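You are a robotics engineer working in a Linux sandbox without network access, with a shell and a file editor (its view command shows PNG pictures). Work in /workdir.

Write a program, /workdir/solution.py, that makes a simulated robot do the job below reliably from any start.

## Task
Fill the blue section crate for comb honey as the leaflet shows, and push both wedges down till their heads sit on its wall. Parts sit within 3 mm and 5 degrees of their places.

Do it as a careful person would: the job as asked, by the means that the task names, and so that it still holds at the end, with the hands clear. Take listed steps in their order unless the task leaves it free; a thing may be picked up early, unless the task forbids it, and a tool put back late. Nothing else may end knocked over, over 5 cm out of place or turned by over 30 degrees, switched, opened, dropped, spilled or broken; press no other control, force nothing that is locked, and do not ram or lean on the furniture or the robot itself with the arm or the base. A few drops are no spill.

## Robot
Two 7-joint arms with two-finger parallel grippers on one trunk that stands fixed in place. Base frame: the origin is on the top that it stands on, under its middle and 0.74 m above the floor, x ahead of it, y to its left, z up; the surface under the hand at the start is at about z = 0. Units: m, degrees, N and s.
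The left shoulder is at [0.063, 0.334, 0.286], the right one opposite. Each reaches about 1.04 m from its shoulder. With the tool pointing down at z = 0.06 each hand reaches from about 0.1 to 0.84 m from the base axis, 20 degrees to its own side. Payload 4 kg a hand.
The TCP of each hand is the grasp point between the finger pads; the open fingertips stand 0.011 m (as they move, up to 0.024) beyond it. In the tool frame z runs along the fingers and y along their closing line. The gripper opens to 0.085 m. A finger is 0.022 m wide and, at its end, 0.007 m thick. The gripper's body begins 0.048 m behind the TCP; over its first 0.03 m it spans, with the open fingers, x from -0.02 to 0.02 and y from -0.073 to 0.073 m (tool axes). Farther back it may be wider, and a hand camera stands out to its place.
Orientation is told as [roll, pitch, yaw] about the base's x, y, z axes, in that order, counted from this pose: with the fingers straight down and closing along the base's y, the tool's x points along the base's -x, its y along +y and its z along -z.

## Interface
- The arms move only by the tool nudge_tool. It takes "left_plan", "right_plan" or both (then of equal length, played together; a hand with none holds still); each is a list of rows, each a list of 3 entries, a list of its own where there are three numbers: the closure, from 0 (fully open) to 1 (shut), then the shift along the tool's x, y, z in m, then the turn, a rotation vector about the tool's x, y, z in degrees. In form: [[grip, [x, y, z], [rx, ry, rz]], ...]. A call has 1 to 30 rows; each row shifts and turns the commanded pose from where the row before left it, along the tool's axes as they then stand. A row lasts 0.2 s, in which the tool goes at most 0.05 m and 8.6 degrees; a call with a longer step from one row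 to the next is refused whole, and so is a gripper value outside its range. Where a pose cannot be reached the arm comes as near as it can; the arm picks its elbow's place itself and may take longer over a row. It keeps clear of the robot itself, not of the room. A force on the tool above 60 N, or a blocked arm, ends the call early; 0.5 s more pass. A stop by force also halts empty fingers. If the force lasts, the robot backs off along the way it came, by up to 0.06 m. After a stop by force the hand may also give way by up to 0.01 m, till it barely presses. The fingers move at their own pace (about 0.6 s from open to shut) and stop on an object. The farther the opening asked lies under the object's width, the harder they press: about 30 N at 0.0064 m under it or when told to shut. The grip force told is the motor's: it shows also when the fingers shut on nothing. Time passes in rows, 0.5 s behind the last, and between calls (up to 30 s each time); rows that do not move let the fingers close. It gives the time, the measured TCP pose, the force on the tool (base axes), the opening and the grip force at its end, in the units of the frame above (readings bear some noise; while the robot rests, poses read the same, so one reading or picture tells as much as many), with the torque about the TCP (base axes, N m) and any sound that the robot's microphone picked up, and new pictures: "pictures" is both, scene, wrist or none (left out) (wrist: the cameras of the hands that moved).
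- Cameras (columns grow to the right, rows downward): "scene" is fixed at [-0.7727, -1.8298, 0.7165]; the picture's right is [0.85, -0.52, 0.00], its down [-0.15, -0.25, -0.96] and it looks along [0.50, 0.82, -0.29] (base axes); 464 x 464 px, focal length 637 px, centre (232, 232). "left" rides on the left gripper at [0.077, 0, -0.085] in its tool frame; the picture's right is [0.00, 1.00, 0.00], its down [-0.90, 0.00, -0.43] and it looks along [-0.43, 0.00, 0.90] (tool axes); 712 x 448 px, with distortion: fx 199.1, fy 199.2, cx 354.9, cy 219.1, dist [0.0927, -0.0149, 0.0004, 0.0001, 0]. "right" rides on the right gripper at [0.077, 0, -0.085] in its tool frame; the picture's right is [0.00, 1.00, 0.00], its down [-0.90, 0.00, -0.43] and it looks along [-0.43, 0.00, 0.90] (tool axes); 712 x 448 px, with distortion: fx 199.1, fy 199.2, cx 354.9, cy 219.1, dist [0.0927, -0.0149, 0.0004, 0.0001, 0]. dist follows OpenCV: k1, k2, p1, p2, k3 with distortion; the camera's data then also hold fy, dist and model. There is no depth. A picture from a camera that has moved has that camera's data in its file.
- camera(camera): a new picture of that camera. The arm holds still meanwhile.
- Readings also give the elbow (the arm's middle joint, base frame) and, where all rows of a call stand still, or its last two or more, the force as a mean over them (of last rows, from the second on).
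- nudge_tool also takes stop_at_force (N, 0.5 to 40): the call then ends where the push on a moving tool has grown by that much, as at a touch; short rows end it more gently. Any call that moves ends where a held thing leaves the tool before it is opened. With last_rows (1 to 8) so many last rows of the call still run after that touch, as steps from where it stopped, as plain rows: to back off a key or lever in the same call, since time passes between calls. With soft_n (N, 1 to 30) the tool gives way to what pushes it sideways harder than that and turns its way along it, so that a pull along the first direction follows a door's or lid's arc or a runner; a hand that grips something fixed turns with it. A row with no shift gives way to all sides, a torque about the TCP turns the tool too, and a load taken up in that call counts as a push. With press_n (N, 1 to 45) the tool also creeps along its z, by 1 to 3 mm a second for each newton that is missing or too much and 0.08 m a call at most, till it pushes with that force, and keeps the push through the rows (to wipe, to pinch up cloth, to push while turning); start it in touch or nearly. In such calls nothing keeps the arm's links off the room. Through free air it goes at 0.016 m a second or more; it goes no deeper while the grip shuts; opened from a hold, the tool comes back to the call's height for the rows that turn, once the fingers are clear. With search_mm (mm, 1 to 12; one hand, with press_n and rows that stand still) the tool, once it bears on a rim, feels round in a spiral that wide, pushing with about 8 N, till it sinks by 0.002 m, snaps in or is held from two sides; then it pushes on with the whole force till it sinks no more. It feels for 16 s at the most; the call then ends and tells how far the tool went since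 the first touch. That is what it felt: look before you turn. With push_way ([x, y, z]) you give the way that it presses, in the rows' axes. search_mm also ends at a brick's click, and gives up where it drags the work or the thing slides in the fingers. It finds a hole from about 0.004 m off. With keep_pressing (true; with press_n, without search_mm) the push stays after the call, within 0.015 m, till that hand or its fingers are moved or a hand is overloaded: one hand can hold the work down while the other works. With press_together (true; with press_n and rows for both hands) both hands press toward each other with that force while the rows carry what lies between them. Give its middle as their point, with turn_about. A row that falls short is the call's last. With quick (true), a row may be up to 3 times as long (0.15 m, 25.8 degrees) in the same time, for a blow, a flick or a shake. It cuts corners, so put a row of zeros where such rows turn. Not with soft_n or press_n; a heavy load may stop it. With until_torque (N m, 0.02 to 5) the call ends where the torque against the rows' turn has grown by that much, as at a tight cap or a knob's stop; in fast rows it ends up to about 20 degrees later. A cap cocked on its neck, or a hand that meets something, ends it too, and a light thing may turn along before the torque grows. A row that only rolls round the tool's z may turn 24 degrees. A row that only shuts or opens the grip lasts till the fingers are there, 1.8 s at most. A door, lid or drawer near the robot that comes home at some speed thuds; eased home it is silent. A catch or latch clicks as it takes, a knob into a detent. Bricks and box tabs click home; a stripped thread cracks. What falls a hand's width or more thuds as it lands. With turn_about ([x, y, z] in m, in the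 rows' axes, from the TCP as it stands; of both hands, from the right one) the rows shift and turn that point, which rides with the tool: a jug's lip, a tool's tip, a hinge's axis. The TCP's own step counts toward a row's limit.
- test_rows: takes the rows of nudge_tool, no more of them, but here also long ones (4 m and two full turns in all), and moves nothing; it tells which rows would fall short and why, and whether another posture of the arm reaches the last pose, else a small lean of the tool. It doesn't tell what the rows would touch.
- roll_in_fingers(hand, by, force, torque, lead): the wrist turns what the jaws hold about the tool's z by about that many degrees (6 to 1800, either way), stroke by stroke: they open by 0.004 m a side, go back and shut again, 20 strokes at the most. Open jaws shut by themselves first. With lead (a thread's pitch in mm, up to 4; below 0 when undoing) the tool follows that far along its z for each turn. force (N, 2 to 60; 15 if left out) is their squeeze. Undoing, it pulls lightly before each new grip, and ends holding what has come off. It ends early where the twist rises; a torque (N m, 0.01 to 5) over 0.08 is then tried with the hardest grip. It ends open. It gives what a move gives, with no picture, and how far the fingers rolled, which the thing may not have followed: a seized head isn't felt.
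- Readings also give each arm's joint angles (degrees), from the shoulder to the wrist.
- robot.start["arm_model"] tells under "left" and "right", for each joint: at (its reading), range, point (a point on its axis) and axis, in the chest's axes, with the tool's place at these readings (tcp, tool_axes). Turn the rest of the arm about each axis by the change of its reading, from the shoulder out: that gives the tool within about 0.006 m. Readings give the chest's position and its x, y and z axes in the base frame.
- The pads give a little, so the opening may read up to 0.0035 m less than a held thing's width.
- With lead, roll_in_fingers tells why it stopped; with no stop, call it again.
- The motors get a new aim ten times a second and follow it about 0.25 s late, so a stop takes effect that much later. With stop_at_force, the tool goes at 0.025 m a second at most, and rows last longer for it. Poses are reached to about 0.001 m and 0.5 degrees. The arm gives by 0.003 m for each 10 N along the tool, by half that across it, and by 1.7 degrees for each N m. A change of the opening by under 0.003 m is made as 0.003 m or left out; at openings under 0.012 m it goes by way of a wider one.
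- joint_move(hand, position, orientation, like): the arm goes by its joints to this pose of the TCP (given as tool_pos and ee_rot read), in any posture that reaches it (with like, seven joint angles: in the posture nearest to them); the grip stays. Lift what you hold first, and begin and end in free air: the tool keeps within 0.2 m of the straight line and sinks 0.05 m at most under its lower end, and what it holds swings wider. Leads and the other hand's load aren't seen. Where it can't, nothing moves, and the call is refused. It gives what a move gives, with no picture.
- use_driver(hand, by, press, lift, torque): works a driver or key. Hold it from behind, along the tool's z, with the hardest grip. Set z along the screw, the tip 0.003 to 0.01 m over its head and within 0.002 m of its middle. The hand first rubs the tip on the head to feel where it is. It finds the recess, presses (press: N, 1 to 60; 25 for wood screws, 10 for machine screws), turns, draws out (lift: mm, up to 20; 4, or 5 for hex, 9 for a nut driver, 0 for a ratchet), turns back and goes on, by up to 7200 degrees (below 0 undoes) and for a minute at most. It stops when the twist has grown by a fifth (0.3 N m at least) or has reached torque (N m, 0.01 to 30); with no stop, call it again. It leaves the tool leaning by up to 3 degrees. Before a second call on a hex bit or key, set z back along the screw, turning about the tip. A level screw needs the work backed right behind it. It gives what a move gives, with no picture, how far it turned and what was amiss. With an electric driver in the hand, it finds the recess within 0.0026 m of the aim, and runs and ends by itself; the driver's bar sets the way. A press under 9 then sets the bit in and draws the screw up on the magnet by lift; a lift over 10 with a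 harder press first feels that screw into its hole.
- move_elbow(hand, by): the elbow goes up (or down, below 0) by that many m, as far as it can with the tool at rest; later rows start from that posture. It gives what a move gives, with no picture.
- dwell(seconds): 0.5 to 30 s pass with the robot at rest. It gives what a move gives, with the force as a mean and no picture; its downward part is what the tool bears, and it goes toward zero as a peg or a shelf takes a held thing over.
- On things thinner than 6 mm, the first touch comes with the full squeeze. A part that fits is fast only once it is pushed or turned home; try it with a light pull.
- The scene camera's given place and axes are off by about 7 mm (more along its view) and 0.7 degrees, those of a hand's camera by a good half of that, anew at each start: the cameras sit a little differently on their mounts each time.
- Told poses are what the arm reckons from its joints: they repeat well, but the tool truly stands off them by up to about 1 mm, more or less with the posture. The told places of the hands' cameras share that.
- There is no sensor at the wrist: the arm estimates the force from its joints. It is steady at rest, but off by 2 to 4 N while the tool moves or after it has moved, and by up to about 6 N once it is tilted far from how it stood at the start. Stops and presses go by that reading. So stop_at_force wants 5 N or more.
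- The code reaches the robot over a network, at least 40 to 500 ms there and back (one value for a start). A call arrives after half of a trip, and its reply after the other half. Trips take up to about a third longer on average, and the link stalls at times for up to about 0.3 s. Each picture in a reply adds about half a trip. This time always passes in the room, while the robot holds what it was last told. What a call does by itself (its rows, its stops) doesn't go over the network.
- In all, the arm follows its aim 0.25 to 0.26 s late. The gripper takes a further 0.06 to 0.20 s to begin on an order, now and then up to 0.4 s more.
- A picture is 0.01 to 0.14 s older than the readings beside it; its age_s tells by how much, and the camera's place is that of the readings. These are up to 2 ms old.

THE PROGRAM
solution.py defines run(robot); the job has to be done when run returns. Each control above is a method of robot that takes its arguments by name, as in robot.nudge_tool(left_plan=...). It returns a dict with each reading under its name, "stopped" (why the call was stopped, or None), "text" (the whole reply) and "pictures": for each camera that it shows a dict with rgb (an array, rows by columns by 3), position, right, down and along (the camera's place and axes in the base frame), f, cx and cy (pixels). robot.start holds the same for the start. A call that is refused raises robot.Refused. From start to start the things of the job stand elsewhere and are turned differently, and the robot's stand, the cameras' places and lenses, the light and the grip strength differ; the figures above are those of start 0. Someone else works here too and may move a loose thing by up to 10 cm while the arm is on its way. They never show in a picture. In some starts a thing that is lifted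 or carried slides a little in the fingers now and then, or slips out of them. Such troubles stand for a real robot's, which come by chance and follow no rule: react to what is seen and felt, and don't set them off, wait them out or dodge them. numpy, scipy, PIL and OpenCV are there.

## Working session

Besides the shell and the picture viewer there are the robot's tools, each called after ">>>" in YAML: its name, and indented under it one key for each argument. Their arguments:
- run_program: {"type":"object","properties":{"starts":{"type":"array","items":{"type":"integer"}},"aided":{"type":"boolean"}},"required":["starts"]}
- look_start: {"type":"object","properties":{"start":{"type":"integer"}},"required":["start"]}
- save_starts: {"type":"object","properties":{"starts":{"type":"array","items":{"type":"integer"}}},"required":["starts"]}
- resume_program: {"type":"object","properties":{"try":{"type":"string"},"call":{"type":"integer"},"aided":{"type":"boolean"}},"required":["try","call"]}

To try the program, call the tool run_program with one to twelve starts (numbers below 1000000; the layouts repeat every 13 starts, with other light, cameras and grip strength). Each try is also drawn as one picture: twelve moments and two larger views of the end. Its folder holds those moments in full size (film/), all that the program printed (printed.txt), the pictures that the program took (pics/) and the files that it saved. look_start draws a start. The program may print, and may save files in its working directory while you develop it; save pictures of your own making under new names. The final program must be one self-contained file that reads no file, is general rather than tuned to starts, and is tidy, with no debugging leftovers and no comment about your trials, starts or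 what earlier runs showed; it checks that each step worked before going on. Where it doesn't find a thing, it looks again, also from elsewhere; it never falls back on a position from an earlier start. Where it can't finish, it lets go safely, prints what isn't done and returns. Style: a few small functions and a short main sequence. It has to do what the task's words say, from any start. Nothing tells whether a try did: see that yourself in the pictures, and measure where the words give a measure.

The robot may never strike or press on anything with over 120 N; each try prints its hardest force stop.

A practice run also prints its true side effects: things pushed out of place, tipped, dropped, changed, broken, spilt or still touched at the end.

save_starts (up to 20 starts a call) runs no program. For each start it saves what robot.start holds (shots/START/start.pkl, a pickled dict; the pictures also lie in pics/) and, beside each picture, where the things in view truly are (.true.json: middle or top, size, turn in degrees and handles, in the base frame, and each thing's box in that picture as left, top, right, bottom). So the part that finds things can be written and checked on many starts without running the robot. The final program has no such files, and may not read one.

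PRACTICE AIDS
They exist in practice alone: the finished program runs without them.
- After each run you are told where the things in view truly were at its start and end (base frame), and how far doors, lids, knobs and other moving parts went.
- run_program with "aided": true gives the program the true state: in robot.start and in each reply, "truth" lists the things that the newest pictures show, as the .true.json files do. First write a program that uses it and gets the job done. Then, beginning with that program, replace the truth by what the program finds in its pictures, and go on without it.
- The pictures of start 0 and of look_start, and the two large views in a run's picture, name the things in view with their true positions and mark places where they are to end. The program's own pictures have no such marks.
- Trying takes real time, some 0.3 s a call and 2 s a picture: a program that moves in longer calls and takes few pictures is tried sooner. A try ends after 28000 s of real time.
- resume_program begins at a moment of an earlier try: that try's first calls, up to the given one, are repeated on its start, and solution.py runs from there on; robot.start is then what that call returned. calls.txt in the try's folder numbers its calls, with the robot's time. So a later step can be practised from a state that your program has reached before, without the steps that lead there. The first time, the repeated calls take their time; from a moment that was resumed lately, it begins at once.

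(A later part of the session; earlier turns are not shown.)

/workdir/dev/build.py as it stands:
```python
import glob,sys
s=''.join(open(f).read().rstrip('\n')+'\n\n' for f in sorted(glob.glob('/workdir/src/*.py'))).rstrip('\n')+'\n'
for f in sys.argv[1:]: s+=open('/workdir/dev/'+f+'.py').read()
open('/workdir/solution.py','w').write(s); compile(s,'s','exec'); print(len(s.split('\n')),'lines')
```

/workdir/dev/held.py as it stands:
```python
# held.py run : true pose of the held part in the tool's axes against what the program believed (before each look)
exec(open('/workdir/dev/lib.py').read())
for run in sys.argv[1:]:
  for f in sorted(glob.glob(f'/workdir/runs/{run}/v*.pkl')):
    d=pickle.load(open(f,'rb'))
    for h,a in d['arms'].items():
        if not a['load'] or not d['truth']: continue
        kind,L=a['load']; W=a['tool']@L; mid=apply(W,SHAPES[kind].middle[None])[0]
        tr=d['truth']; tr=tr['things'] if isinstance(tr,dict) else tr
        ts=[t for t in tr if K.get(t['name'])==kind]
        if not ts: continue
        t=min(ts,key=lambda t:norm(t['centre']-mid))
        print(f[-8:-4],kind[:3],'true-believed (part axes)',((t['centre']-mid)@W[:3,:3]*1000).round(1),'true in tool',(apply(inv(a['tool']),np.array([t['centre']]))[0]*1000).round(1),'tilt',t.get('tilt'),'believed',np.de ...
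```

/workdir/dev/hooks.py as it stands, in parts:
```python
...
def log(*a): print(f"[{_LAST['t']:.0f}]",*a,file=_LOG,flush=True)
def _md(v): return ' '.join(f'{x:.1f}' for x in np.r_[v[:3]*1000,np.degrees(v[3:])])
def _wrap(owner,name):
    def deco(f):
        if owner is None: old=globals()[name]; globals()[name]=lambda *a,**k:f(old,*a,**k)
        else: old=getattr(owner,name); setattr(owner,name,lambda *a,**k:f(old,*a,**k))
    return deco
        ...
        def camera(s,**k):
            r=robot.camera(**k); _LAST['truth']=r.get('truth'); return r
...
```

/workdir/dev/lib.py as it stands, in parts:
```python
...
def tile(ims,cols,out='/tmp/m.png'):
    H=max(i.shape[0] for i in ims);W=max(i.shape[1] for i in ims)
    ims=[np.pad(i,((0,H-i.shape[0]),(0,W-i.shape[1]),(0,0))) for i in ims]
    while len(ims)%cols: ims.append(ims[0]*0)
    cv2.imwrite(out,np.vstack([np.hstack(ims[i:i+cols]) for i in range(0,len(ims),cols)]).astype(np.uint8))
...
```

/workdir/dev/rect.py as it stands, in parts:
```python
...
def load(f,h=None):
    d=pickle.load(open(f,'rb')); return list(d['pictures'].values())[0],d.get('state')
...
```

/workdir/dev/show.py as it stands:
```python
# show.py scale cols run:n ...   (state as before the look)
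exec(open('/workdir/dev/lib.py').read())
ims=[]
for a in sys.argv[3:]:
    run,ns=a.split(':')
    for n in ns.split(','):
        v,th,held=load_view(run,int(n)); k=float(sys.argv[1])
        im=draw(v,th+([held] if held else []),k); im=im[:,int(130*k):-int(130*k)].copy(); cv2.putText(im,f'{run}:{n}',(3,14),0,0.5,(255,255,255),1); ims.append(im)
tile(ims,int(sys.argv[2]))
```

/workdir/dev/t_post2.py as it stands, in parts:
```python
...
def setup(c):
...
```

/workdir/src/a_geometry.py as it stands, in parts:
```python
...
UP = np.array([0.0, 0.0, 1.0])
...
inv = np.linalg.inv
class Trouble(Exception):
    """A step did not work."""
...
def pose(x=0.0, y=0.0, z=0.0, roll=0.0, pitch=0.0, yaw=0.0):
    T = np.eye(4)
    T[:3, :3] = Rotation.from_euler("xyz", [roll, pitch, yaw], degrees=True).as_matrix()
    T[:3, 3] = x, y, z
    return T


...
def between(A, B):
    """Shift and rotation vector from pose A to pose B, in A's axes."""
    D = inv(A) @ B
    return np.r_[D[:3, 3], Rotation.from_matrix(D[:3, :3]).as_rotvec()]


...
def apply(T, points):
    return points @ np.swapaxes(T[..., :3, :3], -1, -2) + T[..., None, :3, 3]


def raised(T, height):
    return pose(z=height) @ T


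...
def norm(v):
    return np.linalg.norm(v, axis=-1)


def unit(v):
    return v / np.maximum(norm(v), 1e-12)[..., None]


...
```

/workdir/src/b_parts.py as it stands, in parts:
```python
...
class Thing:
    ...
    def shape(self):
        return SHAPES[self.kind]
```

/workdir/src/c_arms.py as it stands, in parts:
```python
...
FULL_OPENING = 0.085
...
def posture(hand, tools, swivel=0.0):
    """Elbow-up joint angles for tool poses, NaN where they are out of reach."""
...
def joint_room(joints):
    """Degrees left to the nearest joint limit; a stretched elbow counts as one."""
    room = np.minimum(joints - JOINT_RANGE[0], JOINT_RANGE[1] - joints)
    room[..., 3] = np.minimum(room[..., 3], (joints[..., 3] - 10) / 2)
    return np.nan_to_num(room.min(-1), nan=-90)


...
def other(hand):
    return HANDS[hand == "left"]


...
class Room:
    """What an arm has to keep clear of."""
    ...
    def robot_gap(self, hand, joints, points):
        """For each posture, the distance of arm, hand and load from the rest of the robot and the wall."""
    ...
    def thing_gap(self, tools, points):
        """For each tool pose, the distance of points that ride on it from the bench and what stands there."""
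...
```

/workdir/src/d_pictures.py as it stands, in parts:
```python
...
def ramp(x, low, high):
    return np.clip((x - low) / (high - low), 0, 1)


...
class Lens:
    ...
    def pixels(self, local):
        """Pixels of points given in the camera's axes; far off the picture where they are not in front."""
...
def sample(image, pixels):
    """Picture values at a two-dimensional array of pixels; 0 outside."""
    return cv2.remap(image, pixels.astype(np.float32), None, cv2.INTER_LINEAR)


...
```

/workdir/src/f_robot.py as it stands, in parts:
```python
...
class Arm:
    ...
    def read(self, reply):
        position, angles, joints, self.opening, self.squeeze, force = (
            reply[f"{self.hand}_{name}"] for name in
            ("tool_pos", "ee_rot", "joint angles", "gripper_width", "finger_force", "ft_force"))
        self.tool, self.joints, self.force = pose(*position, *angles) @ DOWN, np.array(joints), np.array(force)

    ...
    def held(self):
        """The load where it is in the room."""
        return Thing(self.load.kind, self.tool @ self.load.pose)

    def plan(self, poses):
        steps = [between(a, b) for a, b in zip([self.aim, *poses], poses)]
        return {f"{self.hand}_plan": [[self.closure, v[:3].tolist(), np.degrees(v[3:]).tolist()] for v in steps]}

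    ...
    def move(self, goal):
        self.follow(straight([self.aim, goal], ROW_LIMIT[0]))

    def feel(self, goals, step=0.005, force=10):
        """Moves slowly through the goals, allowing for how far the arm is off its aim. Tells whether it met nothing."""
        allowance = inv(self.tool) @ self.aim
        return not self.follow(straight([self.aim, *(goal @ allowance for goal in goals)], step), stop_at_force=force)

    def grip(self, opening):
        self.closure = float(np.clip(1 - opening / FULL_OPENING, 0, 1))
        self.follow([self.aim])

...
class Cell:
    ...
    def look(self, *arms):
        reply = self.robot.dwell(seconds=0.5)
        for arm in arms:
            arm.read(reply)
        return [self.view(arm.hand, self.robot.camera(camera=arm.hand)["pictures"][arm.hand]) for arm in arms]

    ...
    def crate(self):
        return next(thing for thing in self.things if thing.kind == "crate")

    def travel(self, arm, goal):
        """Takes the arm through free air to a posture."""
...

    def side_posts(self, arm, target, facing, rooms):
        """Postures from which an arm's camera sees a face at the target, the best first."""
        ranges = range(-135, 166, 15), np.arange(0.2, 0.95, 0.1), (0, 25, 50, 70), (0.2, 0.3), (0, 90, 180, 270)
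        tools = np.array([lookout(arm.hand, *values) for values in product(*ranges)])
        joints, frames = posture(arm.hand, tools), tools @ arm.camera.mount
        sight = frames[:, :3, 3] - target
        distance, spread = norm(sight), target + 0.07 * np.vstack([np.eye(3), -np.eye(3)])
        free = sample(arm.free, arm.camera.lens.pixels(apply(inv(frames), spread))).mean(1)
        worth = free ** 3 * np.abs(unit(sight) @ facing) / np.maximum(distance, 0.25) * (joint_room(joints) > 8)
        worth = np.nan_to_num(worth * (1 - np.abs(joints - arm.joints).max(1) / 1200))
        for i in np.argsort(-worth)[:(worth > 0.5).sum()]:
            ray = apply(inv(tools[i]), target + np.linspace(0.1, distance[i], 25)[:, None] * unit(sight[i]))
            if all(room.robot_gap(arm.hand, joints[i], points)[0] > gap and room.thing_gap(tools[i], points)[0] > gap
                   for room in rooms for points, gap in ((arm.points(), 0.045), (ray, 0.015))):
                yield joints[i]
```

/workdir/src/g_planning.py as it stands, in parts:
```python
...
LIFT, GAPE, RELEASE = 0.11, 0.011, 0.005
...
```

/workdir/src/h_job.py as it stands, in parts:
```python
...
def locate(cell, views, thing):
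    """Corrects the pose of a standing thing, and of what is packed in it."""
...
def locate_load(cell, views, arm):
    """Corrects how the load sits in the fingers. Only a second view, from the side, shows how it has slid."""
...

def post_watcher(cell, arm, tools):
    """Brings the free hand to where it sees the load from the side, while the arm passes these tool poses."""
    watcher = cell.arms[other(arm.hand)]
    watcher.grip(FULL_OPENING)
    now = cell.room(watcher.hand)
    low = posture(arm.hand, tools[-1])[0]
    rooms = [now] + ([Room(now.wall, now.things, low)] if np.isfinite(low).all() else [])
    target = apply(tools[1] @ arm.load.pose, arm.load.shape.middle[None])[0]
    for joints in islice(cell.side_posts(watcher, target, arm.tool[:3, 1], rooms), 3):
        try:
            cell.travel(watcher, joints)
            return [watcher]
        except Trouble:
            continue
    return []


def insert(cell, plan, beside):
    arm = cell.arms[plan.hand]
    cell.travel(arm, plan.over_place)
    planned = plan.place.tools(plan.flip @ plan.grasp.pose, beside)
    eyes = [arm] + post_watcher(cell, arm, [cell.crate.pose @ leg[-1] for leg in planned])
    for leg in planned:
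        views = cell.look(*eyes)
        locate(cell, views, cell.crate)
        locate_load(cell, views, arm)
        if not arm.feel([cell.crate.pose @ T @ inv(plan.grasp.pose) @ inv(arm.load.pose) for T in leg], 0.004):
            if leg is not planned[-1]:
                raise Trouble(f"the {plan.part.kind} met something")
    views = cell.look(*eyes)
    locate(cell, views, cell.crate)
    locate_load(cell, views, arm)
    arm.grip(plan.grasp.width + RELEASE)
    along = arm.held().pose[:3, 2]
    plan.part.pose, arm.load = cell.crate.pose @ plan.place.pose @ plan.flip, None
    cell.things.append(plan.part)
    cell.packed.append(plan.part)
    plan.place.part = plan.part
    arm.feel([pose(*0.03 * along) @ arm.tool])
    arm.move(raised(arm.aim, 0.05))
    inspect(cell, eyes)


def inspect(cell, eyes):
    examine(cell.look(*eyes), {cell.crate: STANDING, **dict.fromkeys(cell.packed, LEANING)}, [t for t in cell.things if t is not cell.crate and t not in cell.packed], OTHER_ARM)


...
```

```bash
cd /workdir && python - <<'EOF'
import re
s=open('src/f_robot.py').read()
i=s.index('    def side_posts(')
s=s[:i]+'''    def side_posts(self, arm, facing, stages):
        """Postures from which an arm's camera sees a face from the side, the best first. Stages are pairs of room and target."""
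        target, random = stages[0][1], np.random.default_rng(0)
        tools = np.tile(np.eye(4), (40000, 1, 1))
        tools[:, :3, :3] = Rotation.from_euler("zyz", random.uniform((0, 100, 0), (360, 180, 360), (len(tools), 3)), degrees=True).as_matrix()
        tools[:, :3, 3] = target * (1, 1, 0) + random.uniform((-0.5, -0.5, 0.14), (0.5, 0.5, 0.34), (len(tools), 3))
        joints = posture(arm.hand, tools)
        tools, joints = tools[joint_room(joints) > 10], joints[joint_room(joints) > 10]
        frames, spread = tools @ arm.camera.mount, target + 0.08 * np.vstack([np.eye(3), -np.eye(3)])
        free = sample(arm.free, arm.camera.lens.pixels(apply(inv(frames), spread))).mean(1)
        distance, sight = norm(frames[:, :3, 3] - target), unit(frames[:, :3, 3] - target)
        worth = free ** 3 * (0.3 * norm(sight[:, :2]) + np.abs(sight @ facing)) / np.maximum(distance, 0.27)
        worth *= 1 - np.abs(joints - arm.joints).max(1) / 600
        for i in np.argsort(-worth)[:(worth > 0.4).sum()]:
            rays = [apply(inv(tools[i]), np.linspace(aim + 0.1 * sight[i], frames[i, :3, 3], 25)) for _, aim in stages]
            if all(room.robot_gap(arm.hand, joints[i], points)[0] > gap and room.thing_gap(tools[i], points)[0] > gap
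                   for (room, _), ray in zip(stages, rays) for points, gap in ((arm.points(), 0.045), (ray, 0.01))):
                yield joints[i]
'''
open('src/f_robot.py','w').write(s)
s=open('src/h_job.py').read()
a=s.index('def post_watcher'); b=s.index('def insert')
s=s[:a]+'''def post_watcher(cell, arm, tools):
    """Brings the free hand to where it sees the load from the side, while the arm passes these tool poses."""
    watcher = cell.arms[other(arm.hand)]
    watcher.grip(FULL_OPENING)
    now, low = cell.room(watcher.hand), posture(arm.hand, tools[-1])[0]
    stages = [(now, apply(arm.tool @ arm.load.pose, arm.load.shape.middle[None])[0] - 0.04 * UP)]
    if np.isfinite(low).all():
        stages.append((Room(now.wall, now.things, low), tools[-1][:3, 3] * (1, 1, 0) + 0.085 * UP))
    for joints in islice(cell.side_posts(watcher, arm.tool[:3, 1], stages), 4):
        try:
            cell.travel(watcher, joints)
            return [watcher]
        except Trouble:
            continue
    return []


'''+s[b:]
open('src/h_job.py','w').write(s)
EOF
cat > dev/t_post3.py <<'EOF'
__name__='x'; exec(open('/workdir/dev/t_post2.py').read())
last=None
for c in cases:
    cell,arm,w,tools=setup(c); t0=time.time()
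    if last!=c['s']: print(f"\nL{c['s']%13}",end=' '); last=c['s']
    r=post_watcher(cell,arm,tools); target=tools[1][:3,3]-0.05*UP
    d=(w.tool@w.camera.mount)[:3,3]-target
    print(f"[{norm(d):.2f} f{abs(unit(d)@arm.tool[:3,1]):.1f} z{unit(d)[2]:.1f} {time.time()-t0:.0f}s]" if r else '[-]',end=' ')
EOF
time OMP_NUM_THREADS=1 python dev/t_post3.py
```

```text
L0 [0.30 f0.6 z0.2 1s] [0.32 f0.8 z0.3 2s] [0.35 f0.5 z0.2 4s] [0.30 f0.5 z0.5 1s] [0.40 f0.9 z0.1 0s] [0.28 f0.7 z0.4 2s] [0.34 f0.6 z0.5 1s] [0.32 f0.9 z0.4 0s] 
L1 [0.52 f0.9 z0.1 1s] [-] [0.42 f0.9 z0.2 6s] [0.32 f0.9 z0.4 0s] [0.30 f0.8 z0.4 0s] [0.27 f0.8 z0.3 0s] [0.30 f0.8 z0.4 0s] [0.28 f0.8 z0.3 0s] 
L2 [0.32 f0.7 z0.2 0s] [0.31 f0.8 z0.1 0s] [0.28 f0.8 z0.1 0s] [0.31 f0.8 z0.4 0s] [0.27 f0.7 z0.0 0s] [0.27 f0.8 z0.5 0s] [0.26 f0.9 z0.0 0s] [0.26 f0.9 z0.0 0s] 
L3 [0.35 f0.5 z0.3 0s] [0.27 f0.8 z0.4 0s] [0.30 f0.9 z-0.0 0s] [0.33 f0.7 z0.3 0s] [0.31 f0.9 z-0.0 0s] [0.29 f0.6 z0.6 0s] [0.32 f0.9 z0.4 0s] [0.29 f1.0 z0.2 0s] 
L4 [0.42 f0.5 z0.3 0s] [0.30 f1.0 z-0.0 0s] [0.26 f0.8 z0.4 0s] [0.32 f0.8 z0.3 0s] [0.27 f0.7 z0.0 0s] [0.26 f0.5 z0.4 0s] [0.29 f0.9 z0.2 0s] [0.32 f0.9 z0.1 0s] 
L5 [0.32 f0.9 z0.1 0s] [0.27 f0.8 z0.0 0s] [0.27 f1.0 z0.0 0s] [0.27 f0.8 z0.0 0s] [0.30 f1.0 z-0.1 0s] [0.30 f1.0 z-0.2 0s] [0.29 f0.9 z0.3 0s] [0.29 f0.9 z0.3 0s] 
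L6 [0.57 f1.0 z0.1 0s] [0.34 f0.9 z0.3 0s] [0.30 f0.8 z0.3 0s] [0.34 f0.6 z0.3 0s] [0.32 f0.8 z0.5 0s] [0.24 f0.7 z0.5 0s] [0.32 f0.9 z0.2 0s] [0.30 f0.9 z0.4 0s] 
L7 [0.28 f0.8 z0.3 0s] [0.26 f0.8 z0.2 0s] [0.27 f1.0 z0.0 0s] [0.29 f0.8 z0.4 0s] [0.29 f0.8 z0.4 0s] [0.29 f0.9 z0.4 0s] [0.28 f0.9 z0.2 0s] [0.28 f0.9 z0.3 0s] 
L8 [0.36 f0.7 z0.2 0s] [0.33 f0.8 z0.2 0s] [0.30 f0.8 z0.1 0s] [0.29 f1.0 z0.4 0s] [0.27 f0.8 z0.0 0s] [0.26 f0.7 z0.1 0s] [0.26 f0.9 z0.0 0s] [0.26 f0.9 z0.0 0s] 
L9 [0.37 f0.7 z0.3 0s] [0.30 f0.9 z0.2 0s] [0.29 f1.0 z0.2 0s] [0.32 f1.0 z0.1 0s] [0.29 f0.9 z0.2 0s] [0.27 f0.9 z0.3 0s] [0.28 f0.7 z0.4 0s] [0.27 f0.7 z0.1 0s] 
L10 [0.37 f0.8 z0.2 0s] [0.41 f0.9 z0.4 0s] [0.29 f0.9 z0.2 0s] [0.28 f0.9 z0.4 0s] [0.28 f1.0 z0.1 0s] [0.26 f0.9 z0.5 0s] [0.35 f0.8 z0.4 0s] [0.27 f0.8 z0.1 0s] 
L11 [0.31 f0.9 z0.2 0s] [0.33 f0.6 z0.1 0s] [0.29 f0.6 z0.2 0s] [0.33 f0.8 z0.3 0s] [0.24 f0.7 z-0.1 0s] [0.28 f0.9 z0.0 0s] [0.26 f0.9 z0.0 0s] [0.26 f0.9 z0.0 0s] 
L12 [0.33 f1.0 z0.2 0s] [0.28 f0.9 z0.2 2s] [0.28 f1.0 z0.2 1s] [0.27 f0.9 z0.2 1s] [0.28 f1.0 z0.2 0s] [0.27 f1.0 z0.0 0s] [0.25 f0.7 z0.2 1s] [0.26 f0.5 z0.3 2s] 
real	1m43.726s
user	1m40.578s
sys	0m2.616s
```

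```bash
cd /workdir && python - <<'EOF'
s=open('src/f_robot.py').read()
s=s.replace("(-0.5, -0.5, 0.14), (0.5, 0.5, 0.34)","(-0.5, -0.5, 0.16), (0.5, 0.5, 0.34)")
s=s.replace("worth *= 1 - np.abs(joints - arm.joints).max(1) / 600","worth *= ramp(sight[:, 2], -0.2, 0.35) * (1 - np.abs(joints - arm.joints).max(1) / 600)")
s=s.replace("(worth > 0.4)","(worth > 0.3)")
open('src/f_robot.py','w').write(s)
s=open('src/h_job.py').read()
a=s.index('def insert'); b=s.index('def inspect')
s=s[:a]+'''def misfit(cell, eyes, goal):
    """Looks, and tells how far the load's farthest corner is from where a pose in the crate's axes puts it."""
    views, arm = cell.look(*eyes), eyes[0]
    locate(cell, views, cell.crate)
    locate_load(cell, views, arm)
    corners = arm.load.shape.corners.reshape(-1, 3)
    return norm(apply(arm.held().pose, corners) - apply(cell.crate.pose @ goal, corners)).max()


def lower(cell, eyes, legs):
    """Takes the load through the legs of its way in, with a look after each. Tells whether it arrived."""
    arm, passed = eyes[0], []

    def carry(leg):
        return arm.feel([cell.crate.pose @ T @ inv(arm.load.pose) for T in leg], 0.004)

    misfit(cell, eyes, legs[0][0])
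    for leg in legs:
        free = carry(leg)
        off = misfit(cell, eyes, leg[-1])
        if free and 0.002 < off and len(passed) < 2:
            free = carry(leg[-1:])
            off = misfit(cell, eyes, leg[-1])
        if off > 0.004 or not (free or leg is legs[-1]):
            carry(passed[::-1])
            return False
        passed += leg
    return True


def insert(cell, plan, beside):
    arm = cell.arms[plan.hand]
    cell.travel(arm, plan.over_place)
    planned = plan.place.tools(plan.flip @ plan.grasp.pose, beside)
    eyes = [arm] + post_watcher(cell, arm, [cell.crate.pose @ leg[-1] for leg in planned])
    legs = [[T @ inv(plan.grasp.pose) for T in leg] for leg in planned]
    if not any(lower(cell, eyes, legs) for _ in range(3)):
        raise Trouble(f"the {plan.part.kind} doesn't go in")
    arm.grip(plan.grasp.width + RELEASE)
    along = arm.held().pose[:3, 2]
    plan.part.pose, arm.load = cell.crate.pose @ plan.place.pose @ plan.flip, None
    cell.things.append(plan.part)
    cell.packed.append(plan.part)
    plan.place.part = plan.part
    arm.feel([pose(*0.03 * along) @ arm.tool])
    arm.move(raised(arm.aim, 0.05))
    inspect(cell, eyes)


'''+s[b:]
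open('src/h_job.py','w').write(s)
s=open('dev/hooks.py').read()
s+='''@_wrap(None,'misfit')
def _(old,cell,eyes,goal):
    r=old(cell,eyes,goal); log(f'  misfit {r*1000:.1f}:',_md(between(cell.crate.pose@goal@pose(yaw=180*(goal[0,0]<0)),eyes[0].held().pose@pose(yaw=180*(goal[0,0]<0))))); return r
'''
open('dev/hooks.py','w').write(s)
EOF
python dev/build.py hooks
```

```text
1278 lines
```

>>> run_program:
  starts: [5,2,9,12]
  aided: true

```text
start 5: the program ran to its end; ended at 531 s after 406 calls; force stops 0; side effects: sc wedge is still touched; picture: runs/012_start5/film.png
truly, at the start (base frame, m): section crate middle [0.587, 0.178, 0.038], turned 44.0 degrees; slotted separator middle [0.628, 0.498, 0.047], turned 59.0 degrees; honey section middle [0.418, -0.05, 0.054], turned 71.0 degrees; honey section middle [0.351, 0.063, 0.054], turned -137.0 degrees; honey section middle [0.385, 0.25, 0.054], turned 70.0 degrees; honey section middle [0.508, 0.347, 0.054], turned 131.0 degrees; follower board middle [0.585, 0.523, 0.078], turned 59.0 degrees; wedge middle [0.635, 0.372, 0.051], turned 30.0 degrees; wedge middle [0.696, 0.408, 0.051], turned 30.0 degrees; section crate leaflet middle [0.332, 0.579, 0.133], turned 47.0 degrees; board rack middle [0.606, 0.51, 0.021], turned 59.0 degrees; wedge rack middle [0.667, 0.388, 0.03], turned 30.0 degrees
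truly, at the end (base frame, m): section crate middle [0.587, 0.177, 0.038], turned 44.0 degrees; slotted separator middle [0.58, 0.186, 0.051], turned 44.0 degrees; honey section middle [0.637, 0.205, 0.059], turned 44.0 degrees; honey section middle [0.601, 0.242, 0.059], turned -136.0 degrees; honey section middle [0.522, 0.165, 0.059], turned 44.0 degrees; honey section middle [0.558, 0.128, 0.059], turned 44.0 degrees; follower board middle [0.618, 0.146, 0.073], turned 44.0 degrees; wedge middle [0.58, 0.09, 0.163], turned 44.0 degrees; wedge middle [0.696, 0.408, 0.051], turned 30.0 degrees; wedge rack middle [0.667, 0.388, 0.03], turned 30.0 degrees; scrap tray middle [0.12, -0.198, 0.015], turned 45.0 degrees
truly, parts that move: yellow fittings box lid flap turns from 90 (shut) to 0 (open) degrees: 0 at the start, 0 to 0 on the way, 0 at the end; yellow fittings box lid turns from 90 (shut) to 0 (open) degrees: 0 at the start, 0 to 0 on the way, 0 at the end
Not done: the wedge doesn't go in

start 2: the program ran to its end; ended at 673 s after 351 calls; force stops 0; side effects: sc follower is still touched; picture: runs/012_start2/film.png
truly, at the start (base frame, m): section crate middle [0.215, 0.462, 0.038], turned 91.0 degrees; slotted separator middle [0.178, 0.804, 0.047], turned 86.0 degrees; honey section middle [0.344, 0.485, 0.054], turned -107.0 degrees; honey section middle [0.35, 0.272, 0.054], turned -47.0 degrees; honey section middle [0.196, 0.231, 0.054], turned 89.0 degrees; honey section middle [0.054, 0.167, 0.054], turned -30.0 degrees; follower board middle [0.128, 0.807, 0.078], turned 86.0 degrees; wedge middle [0.366, 0.649, 0.051], turned 86.0 degrees; wedge middle [0.371, 0.718, 0.051], turned 86.0 degrees; wedge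 rack middle [0.371, 0.683, 0.03], turned 86.0 degrees; scrap tray middle [0.275, -0.105, 0.015], turned 90.0 degrees
truly, at the end (base frame, m): section crate middle [0.213, 0.444, 0.038], turned 88.0 degrees; slotted separator middle [0.202, 0.443, 0.051], turned 88.0 degrees; honey section middle [0.178, 0.499, 0.059], turned -92.0 degrees; honey section middle [0.235, 0.497, 0.059], turned -93.0 degrees; honey section middle [0.225, 0.388, 0.059], turned 88.0 degrees; honey section middle [0.174, 0.39, 0.059], turned 88.0 degrees; follower board middle [0.261, 0.445, 0.197], turned 88.0 degrees; wedge middle [0.366, 0.649, 0.051], turned 86.0 degrees; wedge middle [0.371, 0.718, 0.051], turned 86.0 degrees; wedge rack middle [0.371, 0.683, 0.03], turned 86.0 degrees; section crate leaflet middle [-0.068, 0.608, 0.133], turned 96.0 degrees
truly, parts that move: yellow fittings box lid flap turns from 90 (shut) to 0 (open) degrees: 0 at the start, 0 to 0 on the way, 0 at the end; yellow fittings box right lid wing turns from 90 (shut) to 0 (open) degrees: 0 at the start, 0 to 0 on the way, 0 at the end; yellow fittings box lid turns from 90 (shut) to 0 (open) degrees: 0 at the start, 0 to 0 on the way, 0 at the end; yellow fittings box left lid wing turns from 90 (shut) to 0 (open) degrees: 0 at the start, 0 to 0 on the way, 0 at the end; yellow fittings box back wall turns from 90 (shut) to 0 (open) degrees: -0 at the start, -0 to -0 on the way, -0 at the end
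Not done: the follower doesn't go in

start 9: the program ran to its end; ended at 356 s after 234 calls; force stops 0; side effects: none; picture: runs/012_start9/film.png
truly, at the start (base frame, m): section crate middle [0.248, -0.282, 0.038], turned -173.0 degrees; slotted separator middle [0.168, -0.041, 0.047], turned 87.0 degrees; honey section middle [0.363, -0.463, 0.054], turned 96.0 degrees; honey section middle [0.069, -0.461, 0.054], turned 45.0 degrees; honey section middle [0.269, -0.461, 0.054], turned 69.0 degrees; honey section middle [0.083, -0.575, 0.054], turned 160.0 degrees; follower board middle [0.118, -0.038, 0.078], turned 87.0 degrees; wedge middle [0.282, -0.138, 0.051], turned 100.0 degrees; wedge middle [0.27, -0.069, 0.051], turned 100.0 degrees; wedge rack middle [0.278, -0.104, 0.03], turned 100.0 degrees
truly, at the end (base frame, m): section crate middle [0.248, -0.28, 0.038], turned -173.0 degrees; slotted separator middle [0.25, -0.291, 0.051], turned 7.0 degrees; honey section middle [0.363, -0.463, 0.054], turned 96.0 degrees; honey section middle [0.198, -0.323, 0.059], turned -173.0 degrees; honey section middle [0.193, -0.271, 0.059], turned -173.0 degrees; honey section middle [0.307, -0.309, 0.059], turned -173.0 degrees; follower board middle [0.118, -0.038, 0.078], turned 87.0 degrees; wedge middle [0.282, -0.138, 0.051], turned 100.0 degrees; wedge middle [0.27, -0.069, 0.051], turned 100.0 degrees; wedge rack middle [0.278, -0.104, 0.03], turned 100.0 degrees; board rack middle [0.143, -0.039, 0.021], turned 87.0 degrees; section crate leaflet middle [-0.115, -0.384, 0.133], turned 85.0 degrees; yellow fittings box lid flap middle [0.235, 0.314, 0.002], turned to 0.0 degrees (shut 90.0, open 0.0)
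truly, parts that move: yellow fittings box right side turns from 90 (shut) to 0 (open) degrees: 0 at the start, 0 to 0 on the way, 0 at the end; yellow fittings box right front ear turns from 90 (shut) to 0 (open) degrees: -0 at the start, -0 to -0 on the way, -0 at the end; yellow fittings box right back ear turns from 90 (shut) to 0 (open) degrees: 0 at the start, 0 to 0 on the way, 0 at the end; yellow fittings box front wall turns from 90 (shut) to 0 (open) degrees: -0 at the start, -0 to -0 on the way, -0 at the end; yellow fittings box wall top turns from 90 (shut) to 0 (open) degrees: -0 at the start, -0 to -0 on the way, -0 at the end; yellow fittings box lid flap turns from 90 (shut) to 0 (open) degrees: 0 at the start, 0 to 0 on the way, 0 at the end; yellow fittings box right lid wing turns from 90 (shut) to 0 (open) degrees: 0 at the start, 0 to 0 on the way, 0 at the end; yellow fittings box lid turns from 90 (shut) to 0 (open) degrees: 0 at the start, 0 to 0 on the way, 0 at the end
Not done: no arm can bring a section of the front row in

start 12: the program ran to its end; ended at 179 s after 119 calls; force stops 0; side effects: sc separator is still touched; picture: runs/012_start12/film.png
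truly, at the start (base frame, m): section crate middle [0.275, -0.481, 0.038], turned -177.0 degrees; slotted separator middle [0.199, -0.71, 0.047], turned -63.0 degrees; honey section middle [0.004, -0.205, 0.054], turned -132.0 degrees; honey section middle [0.032, -0.501, 0.054], turned -33.0 degrees; honey section middle [0.132, -0.161, 0.054], turned -102.0 degrees; honey section middle [0.238, -0.29, 0.054], turned -116.0 degrees; follower board middle [0.244, -0.687, 0.078], turned -63.0 degrees; wedge middle [0.053, -0.675, 0.051], turned -93.0 degrees; wedge middle [0.049, -0.745, 0.051], turned -93.0 degrees; section crate leaflet middle [0.514, -0.385, 0.133], turned -87.0 degrees; board rack middle [0.222, -0.698, 0.021], turned -63.0 degrees
truly, at the end (base frame, m): section crate middle [0.276, -0.484, 0.038], turned -177.0 degrees; slotted separator middle [0.277, -0.495, 0.145], turned 4.0 degrees; honey section middle [0.004, -0.205, 0.054], turned -132.0 degrees; honey section middle [0.032, -0.501, 0.054], turned -33.0 degrees; honey section middle [0.132, -0.161, 0.054], turned -102.0 degrees; honey section middle [0.238, -0.29, 0.054], turned -116.0 degrees; follower board middle [0.244, -0.687, 0.078], turned -63.0 degrees; wedge middle [0.053, -0.675, 0.051], turned -93.0 degrees; wedge middle [0.049, -0.745, 0.051], turned -93.0 degrees; section crate leaflet middle [0.514, -0.385, 0.133], turned -87.0 degrees; board rack middle [0.222, -0.698, 0.021], turned -63.0 degrees; wedge rack middle [0.049, -0.71, 0.03], turned -93.0 degrees
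truly, parts that move: yellow fittings box lid flap turns from 90 (shut) to 0 (open) degrees: 0 at the start, 0 to 0 on the way, 0 at the end; yellow fittings box right lid wing turns from 90 (shut) to 0 (open) degrees: 0 at the start, 0 to 0 on the way, 0 at the end; yellow fittings box lid turns from 90 (shut) to 0 (open) degrees: 0 at the start, 0 to 0 on the way, 0 at the end
Not done: the separator doesn't go in
```

```bash
cd /workdir
grep -v travel runs/012_start12/log.txt | cut -c1-190 | grep -v '  v[0-9]*+ cra [0-9.]* moved' ; python dev/held.py 012_start12 | cut -c1-150 | awk 'NR%2'
```

```text
[62] PLAN the separator [0.    0.011] right effort 2.7 part [ 0.2   -0.708  0.011] grasp [-0.06  0.    0.08] z [ 0.  0. -1.] x [-1.  0.  0.] real 80
[74]   grip 14.0 -> 14.4 0.1N
[78]   v12 sep 0.74 moved -0.1 0.4 -0.0 0.0 0.0 -0.1
[82]   feel True off 0.3 -0.2 -1.1 -0.2 -0.0 -0.1 F [-1.8  0.2 -1.4]
[83]   v13 sep 0.77 moved -0.4 0.1 0.0 -0.0 -0.0 -0.0
[87]   feel True off -0.4 -0.2 1.4 0.3 -0.2 -0.1 F [-0.9  1.   0.6]
[88]   grip -5.0 -> 2.8 27.1N
[91]   feel True off 0.2 -0.2 -0.8 -0.0 0.1 -0.0 F [-2.3  0.6 -2.3]
[96]   grip 85.0 -> 85.3 0.0N
[106]   v14+ sep 0.78 at -1.0 11.2 111.4 -0.5 0.3 0.0 moved 0.4 0.2 -0.7 -0.1 -0.2 0.0 | cra 0.77 
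[106]   misfit 2.2: -1.0 0.2 1.4 -0.5 0.3 0.0
[108]   feel True off -0.2 -0.5 0.1 0.1 0.0 -0.0 F [-0.1  0.7 -0.6]
[109]   v16+ sep 0.76 at 0.2 10.1 110.2 -0.2 0.0 -0.1 moved 0.1 0.1 0.1 -0.1 -0.1 -0.1 | cra 0.77 
[109]   misfit 1.1: 0.2 -0.9 0.2 -0.2 0.0 -0.1
[112]   feel True off -0.2 0.5 0.4 0.2 0.0 0.1 F [-0.6  0.3 -1. ]
[113]   v18+ sep 0.78 at -0.0 11.2 80.6 -0.3 0.2 0.0 moved -0.1 -0.0 -0.2 -0.2 0.2 0.0 | cra 0.79 
[113]   misfit 1.0: -0.0 0.2 -0.4 -0.3 0.2 0.0
[117]   feel True off 0.2 -0.5 0.5 -0.6 0.0 -0.1 F [-1.1  1.9  0.1]
[118]   v20+ sep 0.75 at 1.6 11.3 37.8 0.8 -3.0 0.1 moved 0.1 0.2 0.3 -0.1 -0.1 0.1 | cra 0.79 
[118]   misfit 1.7: -1.5 0.3 -0.1 0.8 0.0 0.1
[122]   feel True off 0.4 0.8 0.2 0.2 -0.1 -0.1 F [-1.9  1.9 -1.8]
[123]   v22+ sep 0.62 at -2.5 10.6 20.1 -0.0 1.7 0.0 moved -1.1 0.2 2.5 -0.0 1.7 0.0 | cra 0.77 
[123]   misfit 5.8: -0.9 -0.4 2.1 -0.0 1.7 0.0
[129]   feel True off 0.0 -0.2 0.2 -0.1 -0.1 0.1 F [ 1.4  2.1 -0.4]
[130]   v24+ sep 0.76 at 1.4 10.8 107.5 -0.2 -2.0 -0.1 moved 1.5 0.2 -2.4 -0.1 -2.0 -0.0 | cra 0.77 
[130]   misfit 6.8: 1.4 -0.2 -2.5 -0.2 -2.0 -0.1
[132]   feel True off -0.3 0.0 0.1 0.0 0.2 0.1 F [-0.7  1.9 -0.7]
[134]   v26+ sep 0.80 at -0.2 10.6 109.6 -0.0 0.1 -0.2 moved 0.2 0.1 0.1 -0.1 -0.1 -0.1 | cra 0.77 
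[134]   misfit 0.9: -0.2 -0.4 -0.4 -0.0 0.1 -0.2
[137]   feel True off 0.5 0.1 0.3 0.0 -0.0 0.2 F [-0.9  1.6  0. ]
[138]   v28+ sep 0.77 at -0.6 10.9 80.7 -0.1 0.3 -0.0 moved -0.1 0.1 -0.1 -0.2 0.2 0.0 | cra 0.79 
[138]   misfit 1.2: -0.6 -0.1 -0.3 -0.1 0.3 -0.0
[142]   feel True off -0.6 0.1 -0.3 -0.1 -0.1 -0.1 F [-1.1  0.9 -0.3]
[143]   v30+ sep 0.75 at 3.2 11.1 38.7 0.3 -3.0 0.1 moved -0.2 0.2 0.2 -0.1 -0.1 0.1 | cra 0.79 
[143]   misfit 0.8: 0.2 0.1 0.7 0.3 -0.0 0.1
[146]   feel True off 0.8 0.6 0.5 0.0 -0.0 0.0 F [-1.8  3.8  0. ]
[148]   v32+ sep 0.61 at -2.6 11.1 19.7 0.0 1.7 0.1 moved -1.1 0.1 2.2 -0.1 1.8 0.1 | cra 0.77 
[148]   misfit 5.4: -1.0 0.1 1.7 0.0 1.7 0.1
[154]   feel True off -0.1 -0.3 0.8 0.1 -0.4 -0.2 F [ 0.2  1.9 -0.4]
[155]   v34+ sep 0.75 at 2.3 10.6 107.5 -0.3 -2.3 -0.1 moved 1.6 0.2 -2.0 -0.1 -2.0 -0.1 | cra 0.77 
[155]   misfit 7.6: 2.3 -0.4 -2.5 -0.3 -2.3 -0.1
[158]   feel True off 0.5 -0.0 0.4 0.0 0.1 0.1 F [-0.2  1.1  0.3]
[159]   v36+ sep 0.80 at -0.5 10.9 109.7 0.0 0.1 -0.1 moved 0.1 0.2 0.1 -0.1 -0.1 -0.0 | cra 0.78 
[159]   misfit 0.8: -0.5 -0.1 -0.3 0.0 0.1 -0.1
[162]   feel True off 0.4 0.1 -0.5 -0.0 0.2 0.1 F [ 0.   1.  -1.4]
[163]   v38+ sep 0.78 at -0.5 11.1 80.7 -0.1 0.2 -0.0 moved 0.0 0.1 -0.3 -0.2 0.0 0.1 | cra 0.79 
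[163]   misfit 0.9: -0.5 0.1 -0.3 -0.1 0.2 -0.0
[167]   feel True off -0.1 0.7 -1.0 -0.0 -0.2 0.1 F [-0.5  3.4  0.6]
[168]   v40+ sep 0.75 at 3.0 11.0 39.3 0.2 -3.1 0.1 moved 0.1 0.1 0.3 -0.1 -0.1 0.1 | cra 0.79 
[168]   misfit 1.6: 0.1 0.0 1.3 0.2 -0.1 0.0
[172]   feel True off 0.2 0.1 0.8 0.1 -0.0 -0.0 F [-0.6  1.6 -1.2]
[173]   v42+ sep 0.62 at -2.1 11.1 19.3 0.1 1.8 0.0 moved -1.1 0.1 2.2 -0.1 1.8 0.1 | cra 0.78 
[173]   misfit 5.3: -0.5 0.1 1.3 0.1 1.8 0.0
[179]   feel True off 0.5 -1.1 0.2 -0.1 -0.1 -0.3 F [-0.2  1.1 -1.2]
[179] TROUBLE the separator doesn't go in
v014 sep true-believed (part axes) [-0.4 -0.3 -1.3] true in tool [-59.1   0.2  43. ] tilt 0 believed 0.3 {'foot_top_z': [0.111, 0.186]}
v016 sep true-believed (part axes) [-0.6  0.7 -0.3] true in tool [-59.1   1.   42.7] tilt 0 believed 0.2 {'foot_top_z': [0.111, 0.185]}
v018 sep true-believed (part axes) [-0.6  0.6 -1. ] true in tool [-59.1   0.8  43.4] tilt 0 believed 0.2 {'foot_top_z': [0.081, 0.155]}
v020 sep true-believed (part axes) [-0.5  0.8 -0.4] true in tool [-59.1   0.9  43.2] tilt 3 believed 3.3 {'foot_top_z': [0.032, 0.119]}
v022 sep true-believed (part axes) [ 0.2 -0.2 -0.7] true in tool [-59.8   0.1  43.2] tilt 0 believed 0.3 {'foot_top_z': [0.018, 0.093]}
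v024 sep true-believed (part axes) [ 0.2  0.9 -3. ] true in tool [-59.7   1.   43. ] tilt 2 believed 0.3 {'foot_top_z': [0.104, 0.186]}
v026 sep true-believed (part axes) [ 0.5  0.8 -0.6] true in tool [-60.1   1.2  43.1] tilt 0 believed 0.1 {'foot_top_z': [0.11, 0.184]}
v028 sep true-believed (part axes) [-0.3  0.6  0.1] true in tool [-59.4   1.   42.4] tilt 0 believed 0.2 {'foot_top_z': [0.081, 0.156]}
v030 sep true-believed (part axes) [-0.5  0.1 -0.4] true in tool [-59.3   0.4  43.2] tilt 3 believed 3.2 {'foot_top_z': [0.033, 0.12]}
v032 sep true-believed (part axes) [ 0.5  0.6 -0.6] true in tool [-60.    0.9  43.2] tilt 0 believed 0.3 {'foot_top_z': [0.018, 0.093]}
v034 sep true-believed (part axes) [ 0.7 -0.  -2.6] true in tool [-60.    0.2  43.1] tilt 2 believed 0.6 {'foot_top_z': [0.103, 0.187]}
v036 sep true-believed (part axes) [-0.3 -0.  -0.5] true in tool [-59.4   0.3  43.1] tilt 0 believed 0.2 {'foot_top_z': [0.11, 0.184]}
v038 sep true-believed (part axes) [-0.4 -0.1 -0.2] true in tool [-59.3   0.3  42.7] tilt 0 believed 0.2 {'foot_top_z': [0.081, 0.156]}
v040 sep true-believed (part axes) [-0.   0.5  0.1] true in tool [-59.6   0.7  42.9] tilt 3 believed 3.3 {'foot_top_z': [0.033, 0.121]}
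v042 sep true-believed (part axes) [-0.3  0.1 -0.2] true in tool [-59.3   0.3  42.9] tilt 0 believed 0.2 {'foot_top_z': [0.018, 0.092]}
```

```bash
cd /workdir && python dev/show.py 2.2 2 012_start12:22,23
```

```text
(no output)
```

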